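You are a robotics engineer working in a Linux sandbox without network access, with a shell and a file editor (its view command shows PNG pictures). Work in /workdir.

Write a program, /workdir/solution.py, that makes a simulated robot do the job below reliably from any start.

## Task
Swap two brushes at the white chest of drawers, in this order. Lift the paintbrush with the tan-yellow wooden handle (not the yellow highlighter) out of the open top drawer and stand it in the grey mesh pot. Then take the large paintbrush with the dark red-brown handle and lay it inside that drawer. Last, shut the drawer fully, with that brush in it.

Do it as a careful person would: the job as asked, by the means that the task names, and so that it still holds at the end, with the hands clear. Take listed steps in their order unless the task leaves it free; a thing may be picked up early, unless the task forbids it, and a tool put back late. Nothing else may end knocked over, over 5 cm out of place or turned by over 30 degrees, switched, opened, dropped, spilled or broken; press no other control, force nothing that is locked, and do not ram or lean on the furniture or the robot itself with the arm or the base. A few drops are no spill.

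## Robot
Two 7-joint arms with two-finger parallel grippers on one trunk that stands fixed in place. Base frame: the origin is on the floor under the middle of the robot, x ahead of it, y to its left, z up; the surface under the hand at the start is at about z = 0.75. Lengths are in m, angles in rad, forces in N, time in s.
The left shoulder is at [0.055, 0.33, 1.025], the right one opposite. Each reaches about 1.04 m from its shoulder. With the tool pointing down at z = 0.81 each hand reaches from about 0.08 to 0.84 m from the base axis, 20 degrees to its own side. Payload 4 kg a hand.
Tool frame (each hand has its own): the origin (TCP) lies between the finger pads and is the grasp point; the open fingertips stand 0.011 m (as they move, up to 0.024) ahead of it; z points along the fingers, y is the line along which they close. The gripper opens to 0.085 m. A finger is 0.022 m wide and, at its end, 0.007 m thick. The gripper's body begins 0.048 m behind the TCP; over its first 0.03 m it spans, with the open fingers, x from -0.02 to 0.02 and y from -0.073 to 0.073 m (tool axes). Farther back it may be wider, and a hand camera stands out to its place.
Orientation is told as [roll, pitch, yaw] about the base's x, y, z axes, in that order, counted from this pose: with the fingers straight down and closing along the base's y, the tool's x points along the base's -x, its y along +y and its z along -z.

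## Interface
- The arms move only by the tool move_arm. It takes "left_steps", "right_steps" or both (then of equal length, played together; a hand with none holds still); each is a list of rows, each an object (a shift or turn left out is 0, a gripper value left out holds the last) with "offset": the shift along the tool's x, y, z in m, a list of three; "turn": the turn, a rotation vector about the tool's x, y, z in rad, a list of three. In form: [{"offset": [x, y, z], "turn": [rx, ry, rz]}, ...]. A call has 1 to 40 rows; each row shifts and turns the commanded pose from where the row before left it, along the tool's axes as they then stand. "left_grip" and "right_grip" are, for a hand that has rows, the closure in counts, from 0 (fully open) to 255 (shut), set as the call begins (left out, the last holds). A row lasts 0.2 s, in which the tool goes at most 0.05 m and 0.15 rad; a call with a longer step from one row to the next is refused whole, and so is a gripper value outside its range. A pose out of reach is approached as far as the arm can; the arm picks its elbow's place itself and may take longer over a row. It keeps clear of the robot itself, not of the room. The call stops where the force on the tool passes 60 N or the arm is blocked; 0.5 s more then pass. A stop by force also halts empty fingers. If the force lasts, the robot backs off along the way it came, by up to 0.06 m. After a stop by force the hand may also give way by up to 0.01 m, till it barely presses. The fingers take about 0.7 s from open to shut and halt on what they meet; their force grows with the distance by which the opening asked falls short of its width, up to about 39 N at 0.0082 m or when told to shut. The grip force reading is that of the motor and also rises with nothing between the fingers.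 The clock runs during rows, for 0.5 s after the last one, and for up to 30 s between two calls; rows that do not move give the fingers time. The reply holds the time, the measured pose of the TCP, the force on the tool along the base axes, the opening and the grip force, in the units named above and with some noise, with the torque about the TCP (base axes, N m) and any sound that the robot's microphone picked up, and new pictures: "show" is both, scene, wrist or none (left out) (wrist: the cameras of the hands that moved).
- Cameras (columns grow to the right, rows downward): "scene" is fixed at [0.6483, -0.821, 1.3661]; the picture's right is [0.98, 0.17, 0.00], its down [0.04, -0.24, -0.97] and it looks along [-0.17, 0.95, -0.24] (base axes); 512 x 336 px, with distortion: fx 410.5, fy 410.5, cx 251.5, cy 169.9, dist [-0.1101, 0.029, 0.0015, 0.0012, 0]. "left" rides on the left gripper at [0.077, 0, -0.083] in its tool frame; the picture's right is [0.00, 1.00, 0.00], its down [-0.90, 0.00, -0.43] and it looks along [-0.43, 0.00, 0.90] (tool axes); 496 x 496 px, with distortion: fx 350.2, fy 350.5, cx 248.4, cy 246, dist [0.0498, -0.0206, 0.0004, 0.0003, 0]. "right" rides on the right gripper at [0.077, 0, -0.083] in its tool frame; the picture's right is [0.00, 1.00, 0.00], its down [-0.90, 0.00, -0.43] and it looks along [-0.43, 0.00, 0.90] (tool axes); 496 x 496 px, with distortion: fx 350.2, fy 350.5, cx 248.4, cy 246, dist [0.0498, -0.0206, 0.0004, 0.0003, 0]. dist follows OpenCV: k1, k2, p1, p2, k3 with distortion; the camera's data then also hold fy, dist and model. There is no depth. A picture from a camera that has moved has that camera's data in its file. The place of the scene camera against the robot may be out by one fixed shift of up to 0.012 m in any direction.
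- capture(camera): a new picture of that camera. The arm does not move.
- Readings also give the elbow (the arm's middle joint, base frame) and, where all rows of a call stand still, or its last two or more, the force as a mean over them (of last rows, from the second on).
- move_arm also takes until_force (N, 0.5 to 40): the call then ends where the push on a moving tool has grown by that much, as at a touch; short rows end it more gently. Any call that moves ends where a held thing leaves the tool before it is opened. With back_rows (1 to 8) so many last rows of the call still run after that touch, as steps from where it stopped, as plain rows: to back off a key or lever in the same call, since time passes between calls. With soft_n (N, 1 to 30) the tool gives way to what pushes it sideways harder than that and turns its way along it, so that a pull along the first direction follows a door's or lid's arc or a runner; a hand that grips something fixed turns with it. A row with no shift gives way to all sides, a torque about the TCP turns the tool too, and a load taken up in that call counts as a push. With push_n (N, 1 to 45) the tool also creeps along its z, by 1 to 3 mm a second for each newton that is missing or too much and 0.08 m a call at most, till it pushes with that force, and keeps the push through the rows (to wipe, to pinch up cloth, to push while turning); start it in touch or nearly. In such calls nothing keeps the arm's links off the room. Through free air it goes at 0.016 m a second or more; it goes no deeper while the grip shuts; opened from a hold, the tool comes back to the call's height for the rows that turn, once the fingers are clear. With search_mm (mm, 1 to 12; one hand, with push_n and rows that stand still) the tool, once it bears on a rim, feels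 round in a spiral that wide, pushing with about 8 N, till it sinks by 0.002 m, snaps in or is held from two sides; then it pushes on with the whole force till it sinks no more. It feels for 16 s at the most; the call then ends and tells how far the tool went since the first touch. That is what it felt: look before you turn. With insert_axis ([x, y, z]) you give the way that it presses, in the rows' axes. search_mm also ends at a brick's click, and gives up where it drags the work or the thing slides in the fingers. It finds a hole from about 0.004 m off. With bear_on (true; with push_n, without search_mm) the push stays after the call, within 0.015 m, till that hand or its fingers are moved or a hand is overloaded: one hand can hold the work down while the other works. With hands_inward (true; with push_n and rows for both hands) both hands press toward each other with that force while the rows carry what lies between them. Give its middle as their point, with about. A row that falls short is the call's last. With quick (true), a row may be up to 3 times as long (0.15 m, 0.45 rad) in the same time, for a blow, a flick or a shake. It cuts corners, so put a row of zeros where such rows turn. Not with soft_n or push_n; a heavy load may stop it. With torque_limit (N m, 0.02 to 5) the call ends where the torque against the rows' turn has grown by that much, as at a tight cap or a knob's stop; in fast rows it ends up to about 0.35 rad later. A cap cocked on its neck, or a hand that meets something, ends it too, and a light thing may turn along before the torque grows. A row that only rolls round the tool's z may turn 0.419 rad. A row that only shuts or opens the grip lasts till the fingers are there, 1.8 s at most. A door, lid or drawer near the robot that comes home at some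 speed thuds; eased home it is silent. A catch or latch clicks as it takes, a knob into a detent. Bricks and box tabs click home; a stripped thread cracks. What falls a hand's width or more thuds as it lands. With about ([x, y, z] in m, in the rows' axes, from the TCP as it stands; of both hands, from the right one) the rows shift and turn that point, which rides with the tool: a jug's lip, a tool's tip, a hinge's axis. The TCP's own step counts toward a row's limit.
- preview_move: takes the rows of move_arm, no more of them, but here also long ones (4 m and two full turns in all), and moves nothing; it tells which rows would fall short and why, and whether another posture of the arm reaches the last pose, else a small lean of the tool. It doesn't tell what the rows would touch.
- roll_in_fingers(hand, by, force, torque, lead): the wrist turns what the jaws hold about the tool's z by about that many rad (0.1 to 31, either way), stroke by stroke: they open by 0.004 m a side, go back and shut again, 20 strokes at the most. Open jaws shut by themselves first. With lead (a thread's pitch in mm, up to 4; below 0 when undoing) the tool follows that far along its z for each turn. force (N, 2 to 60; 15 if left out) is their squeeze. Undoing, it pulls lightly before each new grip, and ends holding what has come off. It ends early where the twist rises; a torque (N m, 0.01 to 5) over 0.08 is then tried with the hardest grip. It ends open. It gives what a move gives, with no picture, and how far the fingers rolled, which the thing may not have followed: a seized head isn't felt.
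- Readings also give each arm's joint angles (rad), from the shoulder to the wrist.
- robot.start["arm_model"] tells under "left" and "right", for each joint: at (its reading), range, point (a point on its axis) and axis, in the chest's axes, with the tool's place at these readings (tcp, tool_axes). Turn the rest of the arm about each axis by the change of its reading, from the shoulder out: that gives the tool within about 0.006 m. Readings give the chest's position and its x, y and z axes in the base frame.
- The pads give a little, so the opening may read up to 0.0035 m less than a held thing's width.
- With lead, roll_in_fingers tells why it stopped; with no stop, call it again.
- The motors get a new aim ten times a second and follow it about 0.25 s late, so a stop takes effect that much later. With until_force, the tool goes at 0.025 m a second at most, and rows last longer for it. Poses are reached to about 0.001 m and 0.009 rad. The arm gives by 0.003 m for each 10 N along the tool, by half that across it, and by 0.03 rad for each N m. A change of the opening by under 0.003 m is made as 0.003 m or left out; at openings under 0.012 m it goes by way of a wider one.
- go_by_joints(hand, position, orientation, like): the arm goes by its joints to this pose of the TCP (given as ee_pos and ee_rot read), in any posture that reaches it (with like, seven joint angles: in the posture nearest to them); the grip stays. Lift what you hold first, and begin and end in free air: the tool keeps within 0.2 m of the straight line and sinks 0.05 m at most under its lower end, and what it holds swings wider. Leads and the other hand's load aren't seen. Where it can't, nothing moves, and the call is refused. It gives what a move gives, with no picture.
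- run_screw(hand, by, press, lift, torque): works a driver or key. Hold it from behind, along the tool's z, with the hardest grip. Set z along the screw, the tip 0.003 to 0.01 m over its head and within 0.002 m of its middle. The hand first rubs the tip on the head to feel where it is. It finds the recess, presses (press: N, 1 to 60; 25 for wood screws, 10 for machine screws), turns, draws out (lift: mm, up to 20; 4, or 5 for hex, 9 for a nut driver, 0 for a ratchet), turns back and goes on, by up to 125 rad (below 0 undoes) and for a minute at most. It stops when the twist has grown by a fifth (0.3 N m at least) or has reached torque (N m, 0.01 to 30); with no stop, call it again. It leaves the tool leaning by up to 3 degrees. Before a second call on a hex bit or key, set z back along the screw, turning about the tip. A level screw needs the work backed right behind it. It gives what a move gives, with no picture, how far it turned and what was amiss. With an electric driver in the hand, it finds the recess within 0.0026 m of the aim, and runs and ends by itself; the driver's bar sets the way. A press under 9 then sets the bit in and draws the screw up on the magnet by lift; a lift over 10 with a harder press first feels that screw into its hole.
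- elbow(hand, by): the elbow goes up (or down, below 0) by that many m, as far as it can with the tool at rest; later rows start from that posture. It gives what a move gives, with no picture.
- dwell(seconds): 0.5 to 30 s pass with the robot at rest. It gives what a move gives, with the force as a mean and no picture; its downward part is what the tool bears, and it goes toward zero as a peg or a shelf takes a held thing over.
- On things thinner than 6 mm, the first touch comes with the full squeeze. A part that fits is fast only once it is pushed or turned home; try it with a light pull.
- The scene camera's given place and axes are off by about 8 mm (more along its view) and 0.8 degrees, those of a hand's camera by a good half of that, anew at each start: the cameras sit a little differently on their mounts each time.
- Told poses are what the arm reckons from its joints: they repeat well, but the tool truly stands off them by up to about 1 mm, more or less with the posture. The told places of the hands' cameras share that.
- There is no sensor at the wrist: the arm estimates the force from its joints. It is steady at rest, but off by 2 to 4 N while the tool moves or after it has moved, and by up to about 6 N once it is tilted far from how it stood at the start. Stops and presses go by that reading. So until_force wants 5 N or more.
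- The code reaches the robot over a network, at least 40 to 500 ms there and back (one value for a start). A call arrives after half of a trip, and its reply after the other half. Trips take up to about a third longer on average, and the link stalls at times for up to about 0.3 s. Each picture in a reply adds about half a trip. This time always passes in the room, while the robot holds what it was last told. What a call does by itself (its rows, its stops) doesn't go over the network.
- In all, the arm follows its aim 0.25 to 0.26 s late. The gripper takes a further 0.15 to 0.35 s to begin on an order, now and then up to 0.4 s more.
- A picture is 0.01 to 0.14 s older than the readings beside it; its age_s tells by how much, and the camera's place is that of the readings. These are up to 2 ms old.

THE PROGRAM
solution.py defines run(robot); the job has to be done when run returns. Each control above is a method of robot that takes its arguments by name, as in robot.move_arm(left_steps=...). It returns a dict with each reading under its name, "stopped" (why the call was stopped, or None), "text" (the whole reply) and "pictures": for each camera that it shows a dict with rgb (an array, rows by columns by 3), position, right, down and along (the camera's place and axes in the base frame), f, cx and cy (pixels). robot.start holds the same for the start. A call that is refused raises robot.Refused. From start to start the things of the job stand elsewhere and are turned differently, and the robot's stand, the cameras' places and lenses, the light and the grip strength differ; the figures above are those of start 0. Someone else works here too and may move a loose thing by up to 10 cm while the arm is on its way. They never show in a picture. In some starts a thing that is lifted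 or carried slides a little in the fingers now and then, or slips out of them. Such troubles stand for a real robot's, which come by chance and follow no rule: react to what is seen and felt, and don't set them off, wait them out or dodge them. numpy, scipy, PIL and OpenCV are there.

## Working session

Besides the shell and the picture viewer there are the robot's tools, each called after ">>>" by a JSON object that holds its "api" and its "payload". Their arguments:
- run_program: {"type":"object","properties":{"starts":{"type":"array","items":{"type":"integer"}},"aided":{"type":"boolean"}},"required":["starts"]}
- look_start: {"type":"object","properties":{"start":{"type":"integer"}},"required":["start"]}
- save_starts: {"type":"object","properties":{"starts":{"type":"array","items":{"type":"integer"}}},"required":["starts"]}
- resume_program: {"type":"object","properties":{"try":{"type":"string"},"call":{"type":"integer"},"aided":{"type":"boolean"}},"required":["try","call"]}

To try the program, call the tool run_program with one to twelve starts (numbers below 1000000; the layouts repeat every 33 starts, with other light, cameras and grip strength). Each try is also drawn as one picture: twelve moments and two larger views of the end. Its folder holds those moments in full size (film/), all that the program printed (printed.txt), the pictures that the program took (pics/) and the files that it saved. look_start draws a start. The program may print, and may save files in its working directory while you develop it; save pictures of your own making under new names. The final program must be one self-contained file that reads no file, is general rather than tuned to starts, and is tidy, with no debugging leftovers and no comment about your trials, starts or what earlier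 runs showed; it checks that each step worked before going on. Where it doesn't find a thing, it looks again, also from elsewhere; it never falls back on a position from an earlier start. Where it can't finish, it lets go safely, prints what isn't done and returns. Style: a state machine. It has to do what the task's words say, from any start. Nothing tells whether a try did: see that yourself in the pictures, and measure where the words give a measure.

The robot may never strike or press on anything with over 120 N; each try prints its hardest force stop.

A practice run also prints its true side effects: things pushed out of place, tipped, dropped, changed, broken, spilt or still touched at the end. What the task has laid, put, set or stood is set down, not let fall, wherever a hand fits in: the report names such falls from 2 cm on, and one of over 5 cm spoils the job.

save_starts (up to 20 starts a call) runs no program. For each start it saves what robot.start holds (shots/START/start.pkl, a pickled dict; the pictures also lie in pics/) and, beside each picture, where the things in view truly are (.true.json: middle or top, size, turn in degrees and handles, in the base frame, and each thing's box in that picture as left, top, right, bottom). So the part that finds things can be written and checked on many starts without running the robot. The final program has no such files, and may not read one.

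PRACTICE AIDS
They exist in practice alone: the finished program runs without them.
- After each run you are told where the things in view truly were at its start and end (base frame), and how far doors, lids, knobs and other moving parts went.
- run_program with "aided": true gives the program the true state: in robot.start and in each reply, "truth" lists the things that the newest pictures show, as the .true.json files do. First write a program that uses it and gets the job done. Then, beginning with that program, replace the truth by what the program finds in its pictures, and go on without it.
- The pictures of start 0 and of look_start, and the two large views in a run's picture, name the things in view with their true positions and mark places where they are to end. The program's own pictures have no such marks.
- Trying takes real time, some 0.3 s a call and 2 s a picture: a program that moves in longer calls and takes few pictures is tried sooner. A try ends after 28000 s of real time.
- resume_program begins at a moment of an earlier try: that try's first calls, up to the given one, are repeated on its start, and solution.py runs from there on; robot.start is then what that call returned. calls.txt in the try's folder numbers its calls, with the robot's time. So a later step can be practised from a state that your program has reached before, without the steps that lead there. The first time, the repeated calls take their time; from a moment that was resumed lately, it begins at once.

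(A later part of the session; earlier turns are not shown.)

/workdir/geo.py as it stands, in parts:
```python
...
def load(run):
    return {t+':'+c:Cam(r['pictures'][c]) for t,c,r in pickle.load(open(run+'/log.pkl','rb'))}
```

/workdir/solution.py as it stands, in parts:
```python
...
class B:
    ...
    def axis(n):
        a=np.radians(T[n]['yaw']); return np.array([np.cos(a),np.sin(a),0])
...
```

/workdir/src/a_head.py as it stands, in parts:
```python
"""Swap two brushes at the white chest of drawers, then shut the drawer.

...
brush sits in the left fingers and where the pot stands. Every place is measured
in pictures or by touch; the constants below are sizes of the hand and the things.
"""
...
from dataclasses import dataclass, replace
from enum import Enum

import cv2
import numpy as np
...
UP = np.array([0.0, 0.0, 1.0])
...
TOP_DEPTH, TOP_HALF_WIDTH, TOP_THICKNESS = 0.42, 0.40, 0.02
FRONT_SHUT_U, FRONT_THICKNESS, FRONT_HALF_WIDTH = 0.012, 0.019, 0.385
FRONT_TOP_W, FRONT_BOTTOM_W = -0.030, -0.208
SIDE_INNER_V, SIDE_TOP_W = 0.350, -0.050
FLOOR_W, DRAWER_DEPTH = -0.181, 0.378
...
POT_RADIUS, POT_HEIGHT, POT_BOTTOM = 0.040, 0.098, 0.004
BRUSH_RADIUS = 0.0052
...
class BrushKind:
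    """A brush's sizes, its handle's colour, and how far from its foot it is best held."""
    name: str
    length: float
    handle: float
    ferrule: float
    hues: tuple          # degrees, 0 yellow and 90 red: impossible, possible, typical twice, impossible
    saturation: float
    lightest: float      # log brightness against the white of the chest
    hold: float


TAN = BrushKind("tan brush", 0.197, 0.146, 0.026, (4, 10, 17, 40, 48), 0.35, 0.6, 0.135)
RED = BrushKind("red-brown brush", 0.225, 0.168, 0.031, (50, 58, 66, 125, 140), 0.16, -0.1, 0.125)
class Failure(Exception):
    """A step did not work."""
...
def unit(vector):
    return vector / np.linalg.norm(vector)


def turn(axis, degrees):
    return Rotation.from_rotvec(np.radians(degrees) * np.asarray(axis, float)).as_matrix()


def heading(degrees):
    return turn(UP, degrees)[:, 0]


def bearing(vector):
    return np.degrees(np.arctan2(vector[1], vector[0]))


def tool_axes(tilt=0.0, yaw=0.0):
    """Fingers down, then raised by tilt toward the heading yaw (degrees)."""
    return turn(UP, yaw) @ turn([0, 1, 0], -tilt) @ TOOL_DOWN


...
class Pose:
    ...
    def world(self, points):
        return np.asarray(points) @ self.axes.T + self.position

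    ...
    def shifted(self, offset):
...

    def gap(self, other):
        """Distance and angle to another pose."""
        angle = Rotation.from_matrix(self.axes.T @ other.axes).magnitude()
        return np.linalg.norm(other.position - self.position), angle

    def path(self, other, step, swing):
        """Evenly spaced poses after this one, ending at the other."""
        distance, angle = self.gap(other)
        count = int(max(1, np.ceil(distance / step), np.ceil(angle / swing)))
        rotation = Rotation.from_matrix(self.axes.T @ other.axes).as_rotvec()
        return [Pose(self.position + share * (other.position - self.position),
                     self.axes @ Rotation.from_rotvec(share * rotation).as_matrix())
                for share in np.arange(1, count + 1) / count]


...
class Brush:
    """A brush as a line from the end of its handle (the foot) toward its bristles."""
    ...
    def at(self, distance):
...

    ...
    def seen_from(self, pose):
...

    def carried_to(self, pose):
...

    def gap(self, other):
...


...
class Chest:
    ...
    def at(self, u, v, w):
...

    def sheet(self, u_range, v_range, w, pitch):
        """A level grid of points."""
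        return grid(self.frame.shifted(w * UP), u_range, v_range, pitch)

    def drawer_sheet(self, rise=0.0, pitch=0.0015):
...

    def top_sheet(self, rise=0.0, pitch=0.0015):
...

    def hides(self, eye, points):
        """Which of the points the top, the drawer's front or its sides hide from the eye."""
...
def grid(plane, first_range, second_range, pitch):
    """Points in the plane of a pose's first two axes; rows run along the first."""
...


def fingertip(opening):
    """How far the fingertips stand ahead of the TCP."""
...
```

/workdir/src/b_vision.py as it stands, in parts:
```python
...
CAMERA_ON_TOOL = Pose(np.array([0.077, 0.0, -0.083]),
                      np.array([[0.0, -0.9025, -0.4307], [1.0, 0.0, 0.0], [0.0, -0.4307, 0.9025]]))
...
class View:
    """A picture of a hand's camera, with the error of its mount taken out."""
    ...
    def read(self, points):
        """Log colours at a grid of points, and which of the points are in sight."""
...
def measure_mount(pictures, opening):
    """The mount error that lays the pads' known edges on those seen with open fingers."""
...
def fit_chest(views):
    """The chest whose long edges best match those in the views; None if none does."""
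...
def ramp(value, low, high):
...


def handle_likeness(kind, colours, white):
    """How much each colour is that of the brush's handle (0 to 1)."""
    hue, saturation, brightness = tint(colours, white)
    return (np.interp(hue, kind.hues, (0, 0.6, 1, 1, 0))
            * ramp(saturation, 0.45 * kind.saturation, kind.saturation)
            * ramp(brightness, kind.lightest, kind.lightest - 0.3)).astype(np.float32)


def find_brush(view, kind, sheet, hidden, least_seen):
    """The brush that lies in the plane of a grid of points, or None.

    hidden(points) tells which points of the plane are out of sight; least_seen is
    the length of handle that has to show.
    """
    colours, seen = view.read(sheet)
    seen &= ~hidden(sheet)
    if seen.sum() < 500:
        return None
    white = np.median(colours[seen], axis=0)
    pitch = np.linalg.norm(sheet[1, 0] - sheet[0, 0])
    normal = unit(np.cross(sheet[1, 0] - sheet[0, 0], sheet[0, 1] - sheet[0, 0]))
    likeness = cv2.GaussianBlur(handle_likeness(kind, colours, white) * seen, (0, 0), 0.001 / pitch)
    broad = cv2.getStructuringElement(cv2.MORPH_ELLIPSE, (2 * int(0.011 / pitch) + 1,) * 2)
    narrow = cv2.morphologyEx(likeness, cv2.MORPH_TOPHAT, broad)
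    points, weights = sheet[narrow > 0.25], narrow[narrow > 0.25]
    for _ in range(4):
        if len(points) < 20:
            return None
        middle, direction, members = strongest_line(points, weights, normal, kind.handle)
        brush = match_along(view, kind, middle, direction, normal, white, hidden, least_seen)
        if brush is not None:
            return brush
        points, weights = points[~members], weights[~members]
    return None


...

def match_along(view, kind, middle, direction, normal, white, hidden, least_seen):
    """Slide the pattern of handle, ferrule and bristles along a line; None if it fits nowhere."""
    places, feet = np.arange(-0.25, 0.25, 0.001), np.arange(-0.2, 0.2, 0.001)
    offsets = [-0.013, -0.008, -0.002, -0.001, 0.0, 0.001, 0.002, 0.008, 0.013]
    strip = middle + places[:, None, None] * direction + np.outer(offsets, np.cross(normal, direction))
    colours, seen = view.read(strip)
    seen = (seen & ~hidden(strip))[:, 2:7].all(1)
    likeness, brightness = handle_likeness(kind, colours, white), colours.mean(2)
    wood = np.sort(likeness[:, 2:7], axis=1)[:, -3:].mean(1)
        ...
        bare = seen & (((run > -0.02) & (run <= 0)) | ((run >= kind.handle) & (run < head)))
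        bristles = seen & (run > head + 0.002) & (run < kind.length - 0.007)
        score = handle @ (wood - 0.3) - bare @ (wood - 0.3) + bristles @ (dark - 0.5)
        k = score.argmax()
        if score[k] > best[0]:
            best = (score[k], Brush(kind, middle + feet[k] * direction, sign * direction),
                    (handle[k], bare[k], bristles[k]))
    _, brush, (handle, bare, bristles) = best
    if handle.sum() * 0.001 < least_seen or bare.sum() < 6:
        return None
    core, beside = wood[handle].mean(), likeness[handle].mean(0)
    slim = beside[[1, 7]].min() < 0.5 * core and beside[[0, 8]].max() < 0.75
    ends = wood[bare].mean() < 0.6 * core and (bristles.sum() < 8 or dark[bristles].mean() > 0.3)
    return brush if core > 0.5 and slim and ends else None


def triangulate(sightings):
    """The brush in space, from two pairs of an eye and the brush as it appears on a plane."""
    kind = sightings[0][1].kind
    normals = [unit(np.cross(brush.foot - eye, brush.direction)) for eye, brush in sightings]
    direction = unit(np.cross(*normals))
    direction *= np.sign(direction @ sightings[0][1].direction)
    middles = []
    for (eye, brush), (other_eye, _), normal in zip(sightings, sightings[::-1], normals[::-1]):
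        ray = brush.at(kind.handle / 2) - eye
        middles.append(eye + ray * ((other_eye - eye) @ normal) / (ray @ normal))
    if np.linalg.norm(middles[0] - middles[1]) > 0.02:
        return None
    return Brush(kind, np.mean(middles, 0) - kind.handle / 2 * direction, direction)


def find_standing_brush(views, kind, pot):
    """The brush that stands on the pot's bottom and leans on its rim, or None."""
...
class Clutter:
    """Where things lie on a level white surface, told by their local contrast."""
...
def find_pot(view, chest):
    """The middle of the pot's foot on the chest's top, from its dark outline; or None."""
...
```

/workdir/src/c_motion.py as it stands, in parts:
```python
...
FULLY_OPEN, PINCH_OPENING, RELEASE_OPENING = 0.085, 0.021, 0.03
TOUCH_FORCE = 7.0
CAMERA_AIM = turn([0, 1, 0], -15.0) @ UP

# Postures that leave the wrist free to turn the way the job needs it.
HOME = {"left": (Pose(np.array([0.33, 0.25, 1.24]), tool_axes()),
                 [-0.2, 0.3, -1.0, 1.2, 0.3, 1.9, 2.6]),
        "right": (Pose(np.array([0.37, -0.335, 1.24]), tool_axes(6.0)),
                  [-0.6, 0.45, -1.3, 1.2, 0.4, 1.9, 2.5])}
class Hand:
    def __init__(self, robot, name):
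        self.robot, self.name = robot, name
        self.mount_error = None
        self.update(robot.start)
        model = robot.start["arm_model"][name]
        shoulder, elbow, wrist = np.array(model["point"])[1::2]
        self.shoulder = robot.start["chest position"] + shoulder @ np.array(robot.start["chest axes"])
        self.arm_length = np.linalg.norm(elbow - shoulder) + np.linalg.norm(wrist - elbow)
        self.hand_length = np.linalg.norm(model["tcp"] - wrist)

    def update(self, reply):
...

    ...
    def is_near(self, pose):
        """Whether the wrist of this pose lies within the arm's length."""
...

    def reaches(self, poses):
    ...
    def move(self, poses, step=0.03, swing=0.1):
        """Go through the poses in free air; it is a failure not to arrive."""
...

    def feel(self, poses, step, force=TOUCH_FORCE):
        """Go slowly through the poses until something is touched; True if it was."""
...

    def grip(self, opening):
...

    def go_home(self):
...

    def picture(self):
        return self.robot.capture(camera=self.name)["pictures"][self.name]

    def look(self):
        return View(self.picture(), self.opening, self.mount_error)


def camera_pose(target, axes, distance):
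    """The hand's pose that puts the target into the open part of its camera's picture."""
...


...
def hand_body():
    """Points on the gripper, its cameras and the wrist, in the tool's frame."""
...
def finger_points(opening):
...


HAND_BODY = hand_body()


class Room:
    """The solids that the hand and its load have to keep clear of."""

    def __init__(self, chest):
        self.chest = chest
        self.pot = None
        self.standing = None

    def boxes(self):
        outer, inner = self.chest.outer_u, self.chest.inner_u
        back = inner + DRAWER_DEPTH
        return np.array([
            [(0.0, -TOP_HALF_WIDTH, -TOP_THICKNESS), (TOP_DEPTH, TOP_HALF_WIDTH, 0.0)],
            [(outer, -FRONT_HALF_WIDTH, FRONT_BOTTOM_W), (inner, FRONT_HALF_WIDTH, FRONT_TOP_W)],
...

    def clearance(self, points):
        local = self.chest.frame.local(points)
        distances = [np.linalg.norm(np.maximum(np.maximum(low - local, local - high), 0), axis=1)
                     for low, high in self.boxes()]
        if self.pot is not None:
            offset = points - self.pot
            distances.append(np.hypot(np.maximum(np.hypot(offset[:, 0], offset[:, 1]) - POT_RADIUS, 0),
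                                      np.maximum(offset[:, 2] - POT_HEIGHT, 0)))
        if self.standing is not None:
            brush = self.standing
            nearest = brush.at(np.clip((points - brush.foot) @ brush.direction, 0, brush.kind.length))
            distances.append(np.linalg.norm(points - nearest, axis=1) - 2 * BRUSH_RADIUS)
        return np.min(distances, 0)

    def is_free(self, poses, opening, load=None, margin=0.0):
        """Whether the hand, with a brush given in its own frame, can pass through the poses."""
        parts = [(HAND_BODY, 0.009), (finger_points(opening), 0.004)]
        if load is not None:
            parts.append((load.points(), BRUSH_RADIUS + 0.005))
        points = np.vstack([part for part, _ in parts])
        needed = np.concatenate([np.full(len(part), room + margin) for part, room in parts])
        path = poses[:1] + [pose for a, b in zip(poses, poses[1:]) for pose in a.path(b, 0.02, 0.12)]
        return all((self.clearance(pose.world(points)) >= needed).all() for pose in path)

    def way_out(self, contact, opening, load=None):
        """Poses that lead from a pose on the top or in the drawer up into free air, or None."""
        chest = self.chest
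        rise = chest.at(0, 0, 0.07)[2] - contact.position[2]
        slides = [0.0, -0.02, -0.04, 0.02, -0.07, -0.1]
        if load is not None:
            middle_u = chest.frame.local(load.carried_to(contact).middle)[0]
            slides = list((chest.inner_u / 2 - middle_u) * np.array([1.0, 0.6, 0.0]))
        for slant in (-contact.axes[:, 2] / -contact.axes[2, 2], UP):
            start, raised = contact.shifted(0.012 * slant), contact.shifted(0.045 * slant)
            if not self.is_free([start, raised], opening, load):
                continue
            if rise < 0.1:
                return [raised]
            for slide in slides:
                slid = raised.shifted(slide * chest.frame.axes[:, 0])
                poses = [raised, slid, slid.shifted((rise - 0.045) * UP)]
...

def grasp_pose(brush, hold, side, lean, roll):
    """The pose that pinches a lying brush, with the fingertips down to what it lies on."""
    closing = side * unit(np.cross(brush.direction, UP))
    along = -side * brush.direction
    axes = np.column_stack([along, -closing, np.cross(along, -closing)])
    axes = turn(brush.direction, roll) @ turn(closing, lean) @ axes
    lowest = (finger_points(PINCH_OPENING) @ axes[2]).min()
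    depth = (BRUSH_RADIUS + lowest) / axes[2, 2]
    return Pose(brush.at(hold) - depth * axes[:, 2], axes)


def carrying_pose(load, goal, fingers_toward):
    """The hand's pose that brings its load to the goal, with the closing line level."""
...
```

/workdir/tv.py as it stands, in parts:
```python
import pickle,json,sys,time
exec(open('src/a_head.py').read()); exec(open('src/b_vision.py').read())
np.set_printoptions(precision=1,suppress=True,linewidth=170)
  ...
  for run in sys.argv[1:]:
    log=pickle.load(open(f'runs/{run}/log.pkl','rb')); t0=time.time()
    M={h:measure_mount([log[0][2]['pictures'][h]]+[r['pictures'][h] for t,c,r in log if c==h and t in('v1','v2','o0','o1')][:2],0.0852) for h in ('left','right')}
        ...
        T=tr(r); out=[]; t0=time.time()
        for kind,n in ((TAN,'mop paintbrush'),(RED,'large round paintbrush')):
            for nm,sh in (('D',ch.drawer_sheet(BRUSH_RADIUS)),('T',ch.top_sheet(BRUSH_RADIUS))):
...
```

```bash
cd /workdir && cat > feat.py <<'EOF'
import re,pickle,sys,json
src=open('src/a_head.py').read()+open('src/b_vision.py').read()
src=src.replace("    return brush if core > 0.5 and slim and ends else None","    FE.append(dict(seen=handle.sum(),core=core,p20=np.percentile(wood[handle],20),p10=np.percentile(wood[handle],10),b=beside[[1,7]].round(2),bb=beside[[0,8]].round(2),bare=wood[bare].mean(),nb=bristles.sum(),dark=dark[bristles].mean() if bristles.any() else -1,fer=likeness[bare].mean()))\n    return brush if core > 0.5 and slim and ends else None")
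FE=[]
exec(src)
np.set_printoptions(precision=2,suppress=True,linewidth=170)
def tr(r): return {t['name']:t for t in r['truth']}
for run in sys.argv[1:]:
    log=pickle.load(open(f'runs/{run}/log.pkl','rb'))
    M={h:measure_mount([log[0][2]['pictures'][h]]+[r['pictures'][h] for t,c,r in log if c==h and t in('v1','v2','o0','o1')][:2],0.0852) for h in ('left','right')}
    V=[(t,c,r,View(r['pictures'][c],r.get('opening',0.085) if c=='left' else 0.085,M[c])) for t,c,r in log]
    ch=fit_chest([v for t,c,r,v in V if t in('start','v0','v1','v2')])
    for t,c,r,v in V:
        T=tr(r)
        if t in ('o1','o2','o3','v0'): continue
        for kind,n in ((TAN,'mop paintbrush'),(RED,'large round paintbrush')):
            for nm,sh in (('D',ch.drawer_sheet(BRUSH_RADIUS)),('T',ch.top_sheet(BRUSH_RADIUS))):
                b=find_brush(v,kind,sh,lambda p:ch.hides(v.camera.position,p),0.05)
                if b is not None:
                    ok=n in T and np.linalg.norm(b.middle-T[n]['centre'])<0.012
                    print('OK ' if ok else 'BAD',t,c[0],n[:3],nm,' '.join(f'{k}={np.round(x,2)}' for k,x in FE[-1].items()))
EOF
python feat.py 004_start0 004_start1 | sort | cut -c1-170
```

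```text
BAD d1 r lar D seen=59 core=0.550000011920929 p20=0.0 p10=0.0 b=[0.03 0.24] bb=[0.   0.04] bare=0.0 nb=0 dark=-1 fer=0.0
BAD d3 l mop D seen=146 core=0.5799999833106995 p20=0.4000000059604645 p10=0.0 b=[0.11 0.53] bb=[0.03 0.38] bare=0.0 nb=0 dark=-1 fer=0.0
BAD d3 l mop D seen=82 core=0.7799999713897705 p20=0.7699999809265137 p10=0.7599999904632568 b=[0.01 0.61] bb=[0.01 0.65] bare=0.0 nb=0 dark=-1 fer=0.0
BAD m25 l lar D seen=120 core=0.5400000214576721 p20=0.0 p10=0.0 b=[0.   0.43] bb=[0.   0.42] bare=0.0 nb=0 dark=-1 fer=0.0
BAD m25 l lar D seen=59 core=0.5199999809265137 p20=0.0 p10=0.0 b=[0. 0.] bb=[0. 0.] bare=0.0 nb=0 dark=-1 fer=0.0
BAD ml l mop D seen=135 core=0.9800000190734863 p20=0.9800000190734863 p10=0.9599999785423279 b=[0.04 0.02] bb=[0. 0.] bare=0.0 nb=0 dark=-1 fer=0.0
BAD ml l mop D seen=143 core=0.9599999785423279 p20=0.949999988079071 p10=0.9399999976158142 b=[0.03 0.02] bb=[0. 0.] bare=0.0 nb=0 dark=-1 fer=0.0
BAD o4 r mop T seen=146 core=1.0 p20=1.0 p10=1.0 b=[0.47 0.28] bb=[0. 0.] bare=0.4399999976158142 nb=16 dark=0.33000001311302185 fer=0.25999999046325684
BAD p2 l mop T seen=146 core=0.9700000286102295 p20=0.9399999976158142 p10=0.9300000071525574 b=[0.31 0.64] bb=[0. 0.] bare=0.5699999928474426 nb=16 dark=0.40000000596046
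BAD start l lar D seen=55 core=0.5799999833106995 p20=0.0 p10=0.0 b=[0.11 0.13] bb=[0. 0.] bare=0.0 nb=0 dark=-1 fer=0.0
OK  c1 l lar T seen=83 core=0.9399999976158142 p20=0.9200000166893005 p10=0.7099999785423279 b=[0.06 0.  ] bb=[0. 0.] bare=0.0 nb=0 dark=-1 fer=0.0
OK  c1 l lar T seen=98 core=0.9900000095367432 p20=1.0 p10=1.0 b=[0.04 0.01] bb=[0. 0.] bare=0.0 nb=0 dark=-1 fer=0.0
OK  d1 r lar T seen=167 core=0.9599999785423279 p20=1.0 p10=1.0 b=[0. 0.] bb=[0. 0.] bare=0.0 nb=17 dark=1.0 fer=0.0
OK  d1 r lar T seen=168 core=0.9900000095367432 p20=1.0 p10=1.0 b=[0.04 0.05] bb=[0. 0.] bare=0.0 nb=17 dark=1.0 fer=0.0
OK  d3 l lar T seen=167 core=1.0 p20=1.0 p10=1.0 b=[0.08 0.07] bb=[0. 0.] bare=0.07999999821186066 nb=17 dark=1.0 fer=0.03999999910593033
OK  d3 l lar T seen=167 core=1.0 p20=1.0 p10=1.0 b=[0.13 0.12] bb=[0. 0.] bare=0.07999999821186066 nb=12 dark=0.9900000095367432 fer=0.03999999910593033
OK  l05 l lar T seen=144 core=1.0 p20=1.0 p10=1.0 b=[0. 0.] bb=[0. 0.] bare=0.0 nb=16 dark=1.0 fer=0.0
OK  l05 l lar T seen=150 core=1.0 p20=1.0 p10=1.0 b=[0. 0.] bb=[0. 0.] bare=0.0 nb=9 dark=1.0 fer=0.0
OK  l14 l lar T seen=121 core=0.9900000095367432 p20=1.0 p10=1.0 b=[0. 0.] bb=[0. 0.] bare=0.0 nb=17 dark=1.0 fer=0.0
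OK  l14 l lar T seen=152 core=1.0 p20=1.0 p10=1.0 b=[0. 0.] bb=[0. 0.] bare=0.009999999776482582 nb=17 dark=1.0 fer=0.0
OK  l14 l mop T seen=61 core=0.9599999785423279 p20=1.0 p10=1.0 b=[0. 0.] bb=[0. 0.] bare=0.0 nb=0 dark=-1 fer=0.0
OK  ll l lar T seen=53 core=1.0 p20=1.0 p10=1.0 b=[0. 0.] bb=[0. 0.] bare=0.0 nb=17 dark=1.0 fer=0.0
OK  ll l lar T seen=55 core=0.9900000095367432 p20=1.0 p10=1.0 b=[0. 0.] bb=[0. 0.] bare=0.0 nb=17 dark=1.0 fer=0.0
OK  m04 l mop D seen=104 core=0.9599999785423279 p20=1.0 p10=1.0 b=[0. 0.] bb=[0. 0.] bare=0.0 nb=16 dark=1.0 fer=0.0
OK  m04 l mop D seen=110 core=0.8799999952316284 p20=0.8700000047683716 p10=0.8600000143051147 b=[0. 0.] bb=[0. 0.] bare=0.0 nb=16 dark=1.0 fer=0.0
OK  m04 l mop D seen=77 core=1.0 p20=1.0 p10=1.0 b=[0. 0.] bb=[0. 0.] bare=0.0 nb=0 dark=-1 fer=0.0
OK  m10 l mop D seen=111 core=0.9700000286102295 p20=1.0 p10=1.0 b=[0. 0.] bb=[0. 0.] bare=0.0 nb=16 dark=1.0 fer=0.0
OK  m10 l mop D seen=116 core=0.9700000286102295 p20=1.0 p10=1.0 b=[0. 0.] bb=[0. 0.] bare=0.0 nb=16 dark=1.0 fer=0.0
OK  m25 l mop D seen=145 core=0.9700000286102295 p20=1.0 p10=1.0 b=[0. 0.] bb=[0. 0.] bare=0.0 nb=16 dark=1.0 fer=0.0
OK  m25 l mop D seen=145 core=0.9700000286102295 p20=1.0 p10=1.0 b=[0. 0.] bb=[0. 0.] bare=0.0 nb=16 dark=1.0 fer=0.0
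OK  mg l mop D seen=109 core=0.8899999856948853 p20=1.0 p10=0.0 b=[0. 0.] bb=[0. 0.] bare=0.0 nb=16 dark=0.699999988079071 fer=0.0
OK  mg l mop D seen=113 core=0.8600000143051147 p20=0.9200000166893005 p10=0.699999988079071 b=[0. 0.] bb=[0. 0.] bare=0.0 nb=16 dark=0.8500000238418579 fer=0.0
OK  mt l mop D seen=101 core=0.9599999785423279 p20=1.0 p10=1.0 b=[0. 0.] bb=[0. 0.] bare=0.0 nb=16 dark=1.0 fer=0.0
OK  mt l mop D seen=107 core=0.8700000047683716 p20=0.8899999856948853 p10=0.6700000166893005 b=[0. 0.] bb=[0. 0.] bare=0.0 nb=16 dark=1.0 fer=0.0
OK  o0 r lar T seen=63 core=0.9900000095367432 p20=1.0 p10=1.0 b=[0. 0.] bb=[0. 0.] bare=0.0 nb=0 dark=-1 fer=0.0
OK  o0 r lar T seen=73 core=0.9900000095367432 p20=1.0 p10=1.0 b=[0. 0.] bb=[0. 0.] bare=0.0 nb=0 dark=-1 fer=0.0
OK  o4 r lar T seen=62 core=0.9800000190734863 p20=1.0 p10=1.0 b=[0. 0.] bb=[0. 0.] bare=0.0 nb=0 dark=-1 fer=0.0
OK  o4 r lar T seen=73 core=0.9900000095367432 p20=1.0 p10=1.0 b=[0. 0.] bb=[0. 0.] bare=0.0 nb=0 dark=-1 fer=0.0
OK  o4 r mop T seen=145 core=1.0 p20=1.0 p10=1.0 b=[0.04 0.12] bb=[0. 0.] bare=0.11999999731779099 nb=16 dark=0.7200000286102295 fer=0.05999999865889549
OK  p2 l lar T seen=167 core=1.0 p20=1.0 p10=1.0 b=[0. 0.] bb=[0. 0.] bare=0.09000000357627869 nb=17 dark=1.0 fer=0.03999999910593033
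OK  p2 l lar T seen=168 core=1.0 p20=1.0 p10=1.0 b=[0. 0.] bb=[0. 0.] bare=0.07000000029802322 nb=17 dark=1.0 fer=0.029999999329447746
OK  start l lar T seen=141 core=0.9900000095367432 p20=1.0 p10=1.0 b=[0. 0.] bb=[0. 0.] bare=0.0 nb=0 dark=-1 fer=0.0
OK  start l lar T seen=84 core=1.0 p20=1.0 p10=1.0 b=[0. 0.] bb=[0. 0.] bare=0.009999999776482582 nb=0 dark=-1 fer=0.0
OK  start l mop D seen=145 core=0.9700000286102295 p20=1.0 p10=1.0 b=[0. 0.] bb=[0. 0.] bare=0.0 nb=16 dark=1.0 fer=0.0
OK  start l mop D seen=145 core=0.9700000286102295 p20=1.0 p10=1.0 b=[0. 0.] bb=[0. 0.] bare=0.009999999776482582 nb=16 dark=0.9900000095367432 fer=0.0
OK  v1 l lar T seen=168 core=1.0 p20=1.0 p10=1.0 b=[0. 0.] bb=[0. 0.] bare=0.15000000596046448 nb=0 dark=-1 fer=0.07999999821186066
OK  v1 l mop D seen=145 core=0.9599999785423279 p20=1.0 p10=1.0 b=[0. 0.] bb=[0. 0.] bare=0.0 nb=16 dark=1.0 fer=0.0
OK  v1 l mop D seen=145 core=0.9700000286102295 p20=1.0 p10=1.0 b=[0. 0.] bb=[0. 0.] bare=0.0 nb=16 dark=1.0 fer=0.0
OK  v2 l lar T seen=168 core=0.9599999785423279 p20=0.9800000190734863 p10=0.7699999809265137 b=[0. 0.] bb=[0. 0.] bare=0.05999999865889549 nb=17 dark=1.0 fer=0.029999999
OK  v2 l lar T seen=168 core=1.0 p20=1.0 p10=1.0 b=[0. 0.] bb=[0. 0.] bare=0.07000000029802322 nb=17 dark=1.0 fer=0.029999999329447746
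OK  v2 l mop D seen=66 core=0.9599999785423279 p20=1.0 p10=1.0 b=[0. 0.] bb=[0. 0.] bare=0.0 nb=16 dark=1.0 fer=0.0
OK  v2 l mop D seen=74 core=0.949999988079071 p20=1.0 p10=1.0 b=[0. 0.] bb=[0. 0.] bare=0.0 nb=16 dark=1.0 fer=0.0
```

```bash
cd /workdir && python - <<'EOF'
import re
def sub(path, old, new):
    s=open(path).read(); assert s.count(old)==1,(path,old[:40],s.count(old)); open(path,'w').write(s.replace(old,new))
A,B,C='src/a_head.py','src/b_vision.py','src/c_motion.py'
sub(A,'''    """A brush's sizes, its handle's colour, and how far from its foot it is best held."""''',
'''    """A brush's sizes, its handle's colour, and how far from its foot it is best held.

    Hues are in degrees (0 yellow, 90 red) and bound HUE_LIKENESS; lightest is a log
    brightness against the white of the chest.
    """''')
sub(A,"    hues: tuple          # degrees, 0 yellow and 90 red: impossible, possible, typical twice, impossible\n","    hues: tuple\n")
sub(A,"    lightest: float      # log brightness against the white of the chest\n","    lightest: float\n")
sub(A,'''TAN = BrushKind(''','''HUE_LIKENESS = (0.0, 0.6, 1.0, 1.0, 0.0)
TAN = BrushKind(''')
sub(B,"kind.hues, (0, 0.6, 1, 1, 0))","kind.hues, HUE_LIKENESS)")
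sub(B,'''    slim = beside[[1, 7]].min() < 0.5 * core and beside[[0, 8]].max() < 0.75
    ends = wood[bare].mean() < 0.6 * core and (bristles.sum() < 8 or dark[bristles].mean() > 0.3)
    return brush if core > 0.5 and slim and ends else None
''','''    if bristles.sum() >= 8:
        shaped = dark[bristles].mean() > 0.3 and beside[[1, 7]].min() < 0.5 * core
    else:
        shaped = beside[[1, 7]].max() < 0.4 * core
    return brush if shaped and core > 0.7 and wood[bare].mean() < 0.6 * core else None
''')
sub(B,'''def triangulate(sightings):''','''def find_brush_near(view, expected, chest):
    """The brush at or near the place where it is expected, or None."""
    across = unit(np.cross(UP, expected.direction))
    plane = Pose(expected.middle, np.column_stack([expected.direction, across,
                                                   np.cross(expected.direction, across)]))
    brush = find_brush(view, expected.kind, grid(plane, (-0.2, 0.2), (-0.12, 0.12), 0.001),
                       lambda points: chest.hides(view.camera.position, points))
    return brush


def find_held_brush(view, kind, hand):
    """The brush between the fingers of a hand in view, in that hand's frame; or None."""
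    def behind_fingers(points):
        local = hand.local(points)
        return (np.abs(local[..., 0]) < 0.02) & (local[..., 2] < 0.032)

    plane = Pose(hand.position, hand.axes @ turn([1, 0, 0], 90))
    brush = find_brush(view, kind, grid(plane, (-0.21, 0.21), (-0.13, 0.17), 0.001), behind_fingers)
    if brush is None:
        return None
    load = brush.seen_from(hand)
    return load if load.distance_to(np.array([0.0, 0.0, 0.012])) < 0.02 else None


def parallax(brush, first_eye, second_eye):
    """The angle between two eyes, round the brush's axis."""
    first, second = (unit(np.cross(eye - brush.foot, brush.direction)) for eye in (first_eye, second_eye))
    return np.degrees(np.arccos(np.clip(first @ second, -1, 1)))


def triangulate(sightings):''')
sub(B,'''    brush = find_brush(view, expected.kind, grid(plane, (-0.2, 0.2), (-0.12, 0.12), 0.001),
                       lambda points: chest.hides(view.camera.position, points))
    return brush
''','''    return find_brush(view, expected.kind, grid(plane, (-0.2, 0.2), (-0.12, 0.12), 0.001),
                      partial(chest.hides, view.camera.position))
''')
sub(A,"from enum import Enum\n","from enum import Enum\nfrom functools import partial\n")
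sub(B,'''def find_brush(view, kind, sheet, hidden, least_seen):
    """The brush that lies in the plane of a grid of points, or None.

    hidden(points) tells which points of the plane are out of sight; least_seen is
    the length of handle that has to show.
    """''','''def find_brush(view, kind, sheet, hidden):
    """The brush that lies in the plane of a grid of points, or None.

    hidden(points) tells which points of the plane are out of sight.
    """''')
sub(B,"normal, white, hidden, least_seen)\n        if brush","normal, white, hidden)\n        if brush")
sub(B,"normal, white, hidden, least_seen):","normal, white, hidden):")
sub(B,"if handle.sum() * 0.001 < least_seen or bare.sum() < 6:","if handle.sum() < 50 or bare.sum() < 6:")
sub(A,'''    def gap(self, other):
        return np.linalg.norm(self.points() - other.points(), axis=1).max()
''','''    def gap(self, other):
        return np.linalg.norm(self.points() - other.points(), axis=1).max()

    def distance_to(self, points):
        nearest = self.at(np.clip((points - self.foot) @ self.direction, 0, self.kind.length))
        return np.linalg.norm(points - nearest, axis=-1)

    def settled(self, height):
        """The brush laid flat at this height of its axis, unless it is clearly propped up."""
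        ends = self.at(np.array([0.0, self.kind.length]))
        rise = np.maximum(ends[:, 2] - height, 0.0)
        ends[:, 2] = height + (rise if rise.max() > 0.007 else 0.0)
        return Brush(self.kind, ends[0], unit(ends[1] - ends[0]))
''')
sub(A,'''    def sheet(self, u_range''','''    def surface_under(self, point):
        """Height of the top or the drawer's floor, whichever lies under the point."""
        on_top = self.frame.local(point)[2] > -TOP_THICKNESS
        return self.frame.position[2] + (0.0 if on_top else FLOOR_W)

    def holds(self, points):
        """Whether all the points lie inside the drawer, under its rim."""
        u, v, w = self.frame.local(points).T
        return u.min() > self.inner_u - 0.01 and np.abs(v).max() < SIDE_INNER_V + 0.02 and w.max() < SIDE_TOP_W - 0.02

    def sheet(self, u_range''')

# hands and room
sub(C,'''        self.mount_error = None
        self.update(robot.start)
''','''        self.mount_error, self.open_pictures = np.zeros(4), []
        self.update(robot.start)
        self.first_view = self.view(robot.start["pictures"][name])
''')
sub(C,'''    def picture(self):
        return self.robot.capture(camera=self.name)["pictures"][self.name]

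    def look(self):
        return View(self.picture(), self.opening, self.mount_error)
''','''    def view(self, picture):
        """The first pictures with open fingers also serve to measure the camera's mount."""
        if self.opening > FULLY_OPEN - 0.002 and len(self.open_pictures) < 4:
            self.open_pictures.append(picture)
            error = measure_mount(self.open_pictures, self.opening)
            if error is not None:
                self.mount_error = error
        return View(picture, self.opening, self.mount_error)

    def look(self):
        return self.view(self.robot.capture(camera=self.name)["pictures"][self.name])
''')
s=open(C).read()
a=s.index("    def clearance(self, points):"); b=s.index("def grasp_pose")
s=s[:a]+'''    def clearance(self, points):
        """Distance of each point to the nearest solid; below zero inside one."""
        local = self.chest.frame.local(points)
        distances = [outside(np.maximum(low - local, local - high)) for low, high in self.boxes()]
        if self.pot is not None:
            x, y, z = (points - self.pot).T
            distances.append(outside(np.column_stack([np.hypot(x, y) - POT_RADIUS, z - POT_HEIGHT])))
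        if self.standing is not None:
            distances.append(self.standing.distance_to(points) - 2 * BRUSH_RADIUS)
        return np.min(distances, 0)

    def fits(self, pose, opening, load=None):
        """Whether the hand, with a brush given in its own frame, has room at the pose."""
        points, needed = hand_points(opening, load)
        return (self.clearance(pose.world(points)) >= needed).all()

    def is_free(self, poses, opening, load=None):
        """Whether it can pass through the poses; what is tight at the first may stay as tight."""
        points, needed = hand_points(opening, load)
        needed = np.minimum(needed, self.clearance(poses[0].world(points)) - 0.001)
        path = [pose for a, b in zip(poses, poses[1:]) for pose in a.path(b, 0.015, 0.1)]
        return all((self.clearance(pose.world(points)) >= needed).all() for pose in path)

    def way_out(self, contact, opening, load=None):
        """Poses that lead from a pose on the top or in the drawer up into free air, or None."""
        chest = self.chest
        rise = chest.at(0, 0, 0.07)[2] - contact.position[2]
        slides = [0.0, -0.02, -0.04, 0.02, -0.07, -0.1]
        if load is not None:
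            middle_u = chest.frame.local(load.carried_to(contact).middle)[0]
            slides = (chest.inner_u / 2 - middle_u) * np.array([1.0, 0.6, 0.0])
        for slant in (UP, contact.axes[:, 2] / contact.axes[2, 2]):
            start, raised = contact.shifted(0.012 * slant), contact.shifted(HOVER * slant)
            if not (self.fits(start, opening) and self.is_free([start, raised], opening, load)):
                continue
            if rise < 0.1:
                return [raised]
            for slide in slides:
                slid = raised.shifted(slide * chest.frame.axes[:, 0])
                poses = [raised, slid, slid.shifted((rise - HOVER) * UP)]
                if self.is_free(poses, opening, load):
                    return poses
        return None

    def routes(self, start, goal, opening, load=None):
        """Free ways from one pose to another: straight, over the top, or round a point over the drawer."""
        side = np.clip(self.chest.frame.local((start.position + goal.position) / 2)[1], -0.15, 0.05)
        hub = self.chest.at(-0.17, side, 0.16)
        level = max(start.position[2], goal.position[2])
        ways = [[goal]]
        for height in (level, level + 0.05):
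            ways.append([pose.shifted((height - pose.position[2]) * UP) for pose in (start, goal)] + [goal])
        ways.append([Pose(hub, start.axes), Pose(hub, goal.axes), goal])
        rotation = Rotation.from_matrix(start.axes.T @ goal.axes).as_rotvec()
        for twist in (360, -360):
            ways.append([Pose(hub, start.axes @ Rotation.from_rotvec(share * rotation).as_matrix()
                              @ turn(UP, share * twist)) for share in np.linspace(0, 1, 7)] + [goal])
        return (way for way in ways if self.is_free([start] + way, opening, load))


'''+s[b:]
s=s.replace('''HAND_BODY = hand_body()
''','''HAND_BODY = hand_body()


def hand_points(opening, load):
    """Points on the hand and its load, and the room that each of them needs."""
    parts = [(HAND_BODY, 0.009), (finger_points(opening), 0.004)]
    if load is not None:
        parts.append((load.points(), BRUSH_RADIUS + 0.005))
    return (np.vstack([points for points, _ in parts]),
            np.concatenate([np.full(len(points), room) for points, room in parts]))


def outside(excess):
    """Signed distance to a solid, from how far points lie beyond each of its bounds."""
    return np.linalg.norm(np.maximum(excess, 0), axis=1) + np.minimum(excess.max(1), 0)
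''').replace("TOUCH_FORCE = 7.0\n","TOUCH_FORCE = 7.0\nHOVER = 0.045\n")
s+='''

def pushing_pose(chest, v, opening):
    """The pose in which the shut fingers' tips bear on the drawer's front at this opening."""
    axes = tool_axes(np.interp(opening, (0.02, 0.16), (45.0, 12.0)), chest.yaw)
    tip = chest.at(FRONT_SHUT_U - opening, v, FRONT_TOP_W - 0.025)
    return Pose(tip - axes @ PUSHING_EDGE, axes)
'''
s=s.replace("CAMERA_AIM = ","PUSHING_EDGE = np.array([-0.011, 0.0, fingertip(0.0)])\nCAMERA_AIM = ")
open(C,'w').write(s)
EOF
cat > src/d_job.py <<'EOF'


# ---------------------------------------------------------------- the job

class State(Enum):
    SURVEY = "measure the chest and find the pot"
    FIND = "find the brush"
    PICK = "pick the brush up"
    INSPECT = "see how the brush sits in the fingers"
    STAND = "stand the brush in the pot"
    LAY = "lay the brush in the drawer"
    REVIEW = "check what is done"
    SHUT = "shut the drawer"
    RECOVER = "back out"
    GIVE_UP = "let go safely"
    END = "end"


GOALS = {TAN: "stand the tan brush in the pot",
         RED: "lay the red-brown brush in the drawer",
         State.SHUT: "shut the drawer"}
MOST_VISITS = 9

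# High over anything in front of the robot: position and tilt of the left hand.
LOOKOUTS = [((0.45, 0.25, 1.21), 3), ((0.52, 0.15, 1.19), 12), ((0.40, 0.05, 1.22), 0),
            ((0.40, 0.40, 1.22), 0), ((0.58, 0.25, 1.24), 25), ((0.30, 0.15, 1.24), -10)]
# Places of the chest to search: u, v, w, the hand's tilt and the camera's distance.
SEARCH = [(-0.13, -0.05, FLOOR_W, -8, 0.50), (0.10, -0.15, 0.0, 25, 0.36), (0.10, 0.15, 0.0, 25, 0.36),
          (-0.15, 0.17, FLOOR_W, -8, 0.38), (-0.15, -0.2, FLOOR_W, -8, 0.38),
          (0.0, -0.15, FLOOR_W, 20, 0.46), (0.0, 0.15, FLOOR_W, 20, 0.46),
          (0.25, -0.2, 0.0, 40, 0.42), (0.25, 0.1, 0.0, 40, 0.42)]
# Where the right camera may stand: its hand's tilt and yaw, and its distance.
STANDPOINTS = [(45, 55, 0.38), (50, 42, 0.36), (35, 68, 0.38), (58, 55, 0.34), (35, 35, 0.40)]


class Job:
    def __init__(self, robot):
        self.left, self.right = Hand(robot, "left"), Hand(robot, "right")
        self.room = None
        self.kind = TAN             # the brush whose turn it is
        self.brush = None           # where that brush lies
        self.load = None            # how it sits in the left hand, while it is held
        self.set_down = False       # whether the hand has set it down since it was last picked up
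        self.around_brush = None    # clutter beside the lying brush
        self.in_drawer = None       # clutter on the drawer's floor
        self.bad_places = []        # where a grasp or a setting down went wrong
        self.way_back = []          # from the present contact up into free air
        self.done = set()
        self.visits = Counter()

    def run(self):
        state = State.SURVEY
        while state is not State.END:
            self.visits[state, self.kind] += 1
            if self.visits[state, self.kind] > MOST_VISITS and state is not State.RECOVER:
                state = State.GIVE_UP
            try:
                state = getattr(self, state.name.lower())()
            except (Failure, self.left.robot.Refused) as failure:
                print(f"Could not {state.value}: {failure}.")
                state = {State.SURVEY: State.END, State.RECOVER: State.GIVE_UP,
                         State.GIVE_UP: State.END}.get(state, State.RECOVER)
        missing = [words for goal, words in GOALS.items() if goal not in self.done]
        print("Not done: " + "; ".join(missing) + "." if missing else "The job is done.")

    @property
    def chest(self):
        return self.room.chest

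    # ------------------------------------------------------------ states

    def survey(self):
        self.right.go_home()
        self.left.go_home()
        views = [self.left.first_view, self.left.look()]
        for position, tilt in LOOKOUTS:
            pose = Pose(np.array(position), tool_axes(tilt))
            if not self.left.reaches([pose]):
                continue
            self.left.move([pose])
            views.append(self.left.look())
            chest = fit_chest(views[-4:]) if len(views) >= 4 else None
            if chest is not None:
                break
        else:
            raise Failure("no chest with an open drawer is in sight")
        self.room = Room(chest)
        if not any(self.note_pot(view) for view in itertools.chain(views[::-1], self.search())):
            raise Failure("the pot is nowhere in sight")
        return State.FIND

    def find(self):
        self.park_right()
        for count, view in enumerate(self.search()):
            hidden = partial(self.chest.hides, view.camera.position)
            if count == 0:
                self.in_drawer = Clutter(view, self.chest.drawer_sheet(), hidden)
            self.note_pot(view)
            for sheet in (self.chest.drawer_sheet(BRUSH_RADIUS), self.chest.top_sheet(BRUSH_RADIUS)):
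                rough = find_brush(view, self.kind, sheet, hidden)
                self.brush = rough and self.measure(rough)
                if self.brush is None:
                    continue
                if self.kind is RED and self.set_down and self.chest.holds(self.brush.points()):
                    self.done.add(RED)
                    return State.REVIEW
                return State.PICK
        print(f"The {self.kind.name} is nowhere in sight.")
        return State.REVIEW if self.visits[State.FIND, self.kind] < 4 else State.GIVE_UP

    def pick(self):
        left = self.left
        left.grip(PINCH_OPENING)
        manner, grasp, way_in, route = self.plan_grasp()
        left.move(route)
        self.way_back = way_in
        left.move(way_in[::-1], step=0.02)
        brush = find_brush_near(left.look(), self.brush, self.chest)
        if brush is None or brush.gap(self.brush) > 0.012:
            raise Failure("it no longer lies where it was seen")
        corrected = grasp_pose(brush, *manner)
        left.move([Pose(way_in[0].position + corrected.position - grasp.position, corrected.axes)])
        lies_flat = brush.at(manner[0])[2] < self.chest.surface_under(brush.middle) + BRUSH_RADIUS + 0.001
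        self.bad_places.append(brush.at(manner[0]))
        if self.lower(corrected, 0.006 if lies_flat else 0.003) > 0.0045:
            raise Failure("a finger came down on something")
        brush = find_brush_near(left.look(), brush, self.chest) or brush
        load = brush.seen_from(left.pose)
        if load.distance_to(np.array([0.0, 0.0, 0.018])) > 0.011:
            raise Failure("it is not between the fingers")
        left.grip(0.0)
        if not 0.004 < left.opening < 0.016:
            raise Failure(f"the fingers shut to {left.opening:.3f} m")
        self.bad_places.pop()
        self.load = Brush(self.kind, load.foot * [1, 0, 1], unit(load.direction * [1, 0, 1]))
        self.set_down = False
        self.way_back = self.room.way_out(left.pose, left.opening, self.load) or way_in
        self.back_out()
        self.check_hold()
        return State.INSPECT

    def inspect(self):
        poses = [Pose(self.chest.at(-0.15, v, 0.11), tool_axes(0.0, self.chest.yaw + yaw))
                 for yaw in (-15, 165) for v in (-0.1, 0.0)]
        if not any(self.go(pose) for pose in poses):
            raise Failure("there is no way to the right hand's camera")
        self.check_hold()
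        for view in self.observe(self.left.pose.position):
            load = find_held_brush(view, self.kind, self.left.pose)
            if load is not None:
                self.load = load
                return State.STAND if self.kind is TAN else State.LAY
        print(f"The {self.kind.name} does not show between the fingers.")
        return State.LAY

    def stand(self):
        left = self.left
        for attempt in range(6):
            plan = self.plan_stand()
            if plan is None:
                print("The brush cannot be stood in the pot as it is held.")
                return State.LAY
            seat, entry, route = plan
            lined_up = attempt > 0 and self.load.carried_to(entry).gap(self.load.carried_to(left.pose)) < 0.008
            left.move(route)
            if lined_up:
                break
            self.watch_pot_and_load()
        else:
            raise Failure("the brush and the pot do not keep still")
        self.way_back = [entry]
        short = self.lower(seat, 0.01)
        self.check_hold()
        if short > 0.03:
            raise Failure("the brush met something on its way in")
        pot = self.room.pot
        if self.note_pot(self.right.look()) and np.linalg.norm(self.room.pot - pot) > 0.025:
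            raise Failure("the pot has moved")
        self.way_back = [left.pose.shifted(0.002 * UP - 0.08 * seat.axes[:, 2])]
        self.room.standing = self.load.carried_to(left.pose)
        self.let_go(RELEASE_OPENING)
        return State.REVIEW

    def lay(self):
        self.park_right()
        contact, way_in, route = self.plan_lay()
        self.left.move(route)
        self.way_back = way_in
        self.left.move(way_in[::-1], step=0.02)
        short = self.lower(contact, 0.012)
        self.check_hold()
        if short > 0.012:
            self.bad_places.append(self.load.carried_to(contact).middle)
            raise Failure("the brush came down on something")
        self.let_go(PINCH_OPENING)
        return State.FIND

    def review(self):
        self.park_right()
        self.room.standing = self.see_into_pot()
        if self.room.standing is None:
            self.done.discard(TAN)
            self.kind = TAN
            return State.FIND
        self.done.add(TAN)
        if self.kind is TAN:
            self.kind, self.set_down = RED, False
        return State.SHUT if RED in self.done else State.FIND

    def shut(self):
        left = self.left
        left.grip(0.0)
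        v, route = self.plan_push()
        left.move(route)
        self.way_back = [left.pose]
        if left.feel([pushing_pose(self.chest, v, self.chest.opening + 0.03)], 0.005, 10):
            raise Failure("the hand met something in front of the drawer")
        try:
            for force in (15, 28, 40):
                if self.push(v, force):
                    break
                left.move([left.pose.shifted(-0.006 * self.chest.frame.axes[:, 0])])
        finally:
            clear = left.pose.shifted(-0.06 * self.chest.frame.axes[:, 0] + 0.01 * UP)
            self.way_back = [clear, clear.shifted(0.17 * UP)]
        left.move([left.pose.shifted(-0.02 * self.chest.frame.axes[:, 0])])
        self.push(v, TOUCH_FORCE, slow_from=0.03)
        if self.chest.opening > 0.006:
            raise Failure(f"it stays open by {self.chest.opening:.3f} m")
        self.done.add(State.SHUT)
        self.back_out()
        left.grip(FULLY_OPEN)
        return State.END

    def recover(self):
        if self.load is not None and self.left.opening < 0.004:
            print(f"The {self.kind.name} has slipped out of the fingers.")
            self.load = None
        if self.load is None and self.way_back and self.left.opening < PINCH_OPENING:
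            self.left.grip(PINCH_OPENING)
        self.back_out()
        if self.load is not None:
            return State.INSPECT
        if RED in self.done and TAN in self.done:
            return State.SHUT
        return State.REVIEW if self.visits[State.STAND, TAN] and self.kind is TAN else State.FIND

    def give_up(self):
        if self.load is not None and self.left.opening > 0.004:
            self.bad_places.clear()
            self.lay()
        self.back_out()
        return State.END

    # ------------------------------------------------------------ moving

    def route(self, goal, then=()):
        """A free way for the left hand to the goal, from which it also reaches the poses after it."""
        left = self.left
        if all(left.is_near(pose) for pose in [goal, *then]):
            for way in self.room.routes(left.pose, goal, left.opening, self.load):
                if left.reaches([*way, *then]):
                    return way
        return None

    def go(self, goal):
        way = self.route(goal)
        if way is not None:
            self.left.move(way)
        return way is not None

    def lower(self, goal, beyond):
        """Feel along the straight line to the goal and a little beyond; how far short it stopped."""
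        back = unit(self.left.pose.position - goal.position)
        if not self.left.feel([goal.shifted(0.012 * back)], 0.004):
            self.left.feel([goal.shifted(-beyond * back)], 0.0015)
        return (self.left.pose.position - goal.position) @ back

    def back_out(self):
        """Follow what is left of the way back into free air."""
        height = self.left.pose.position[2]
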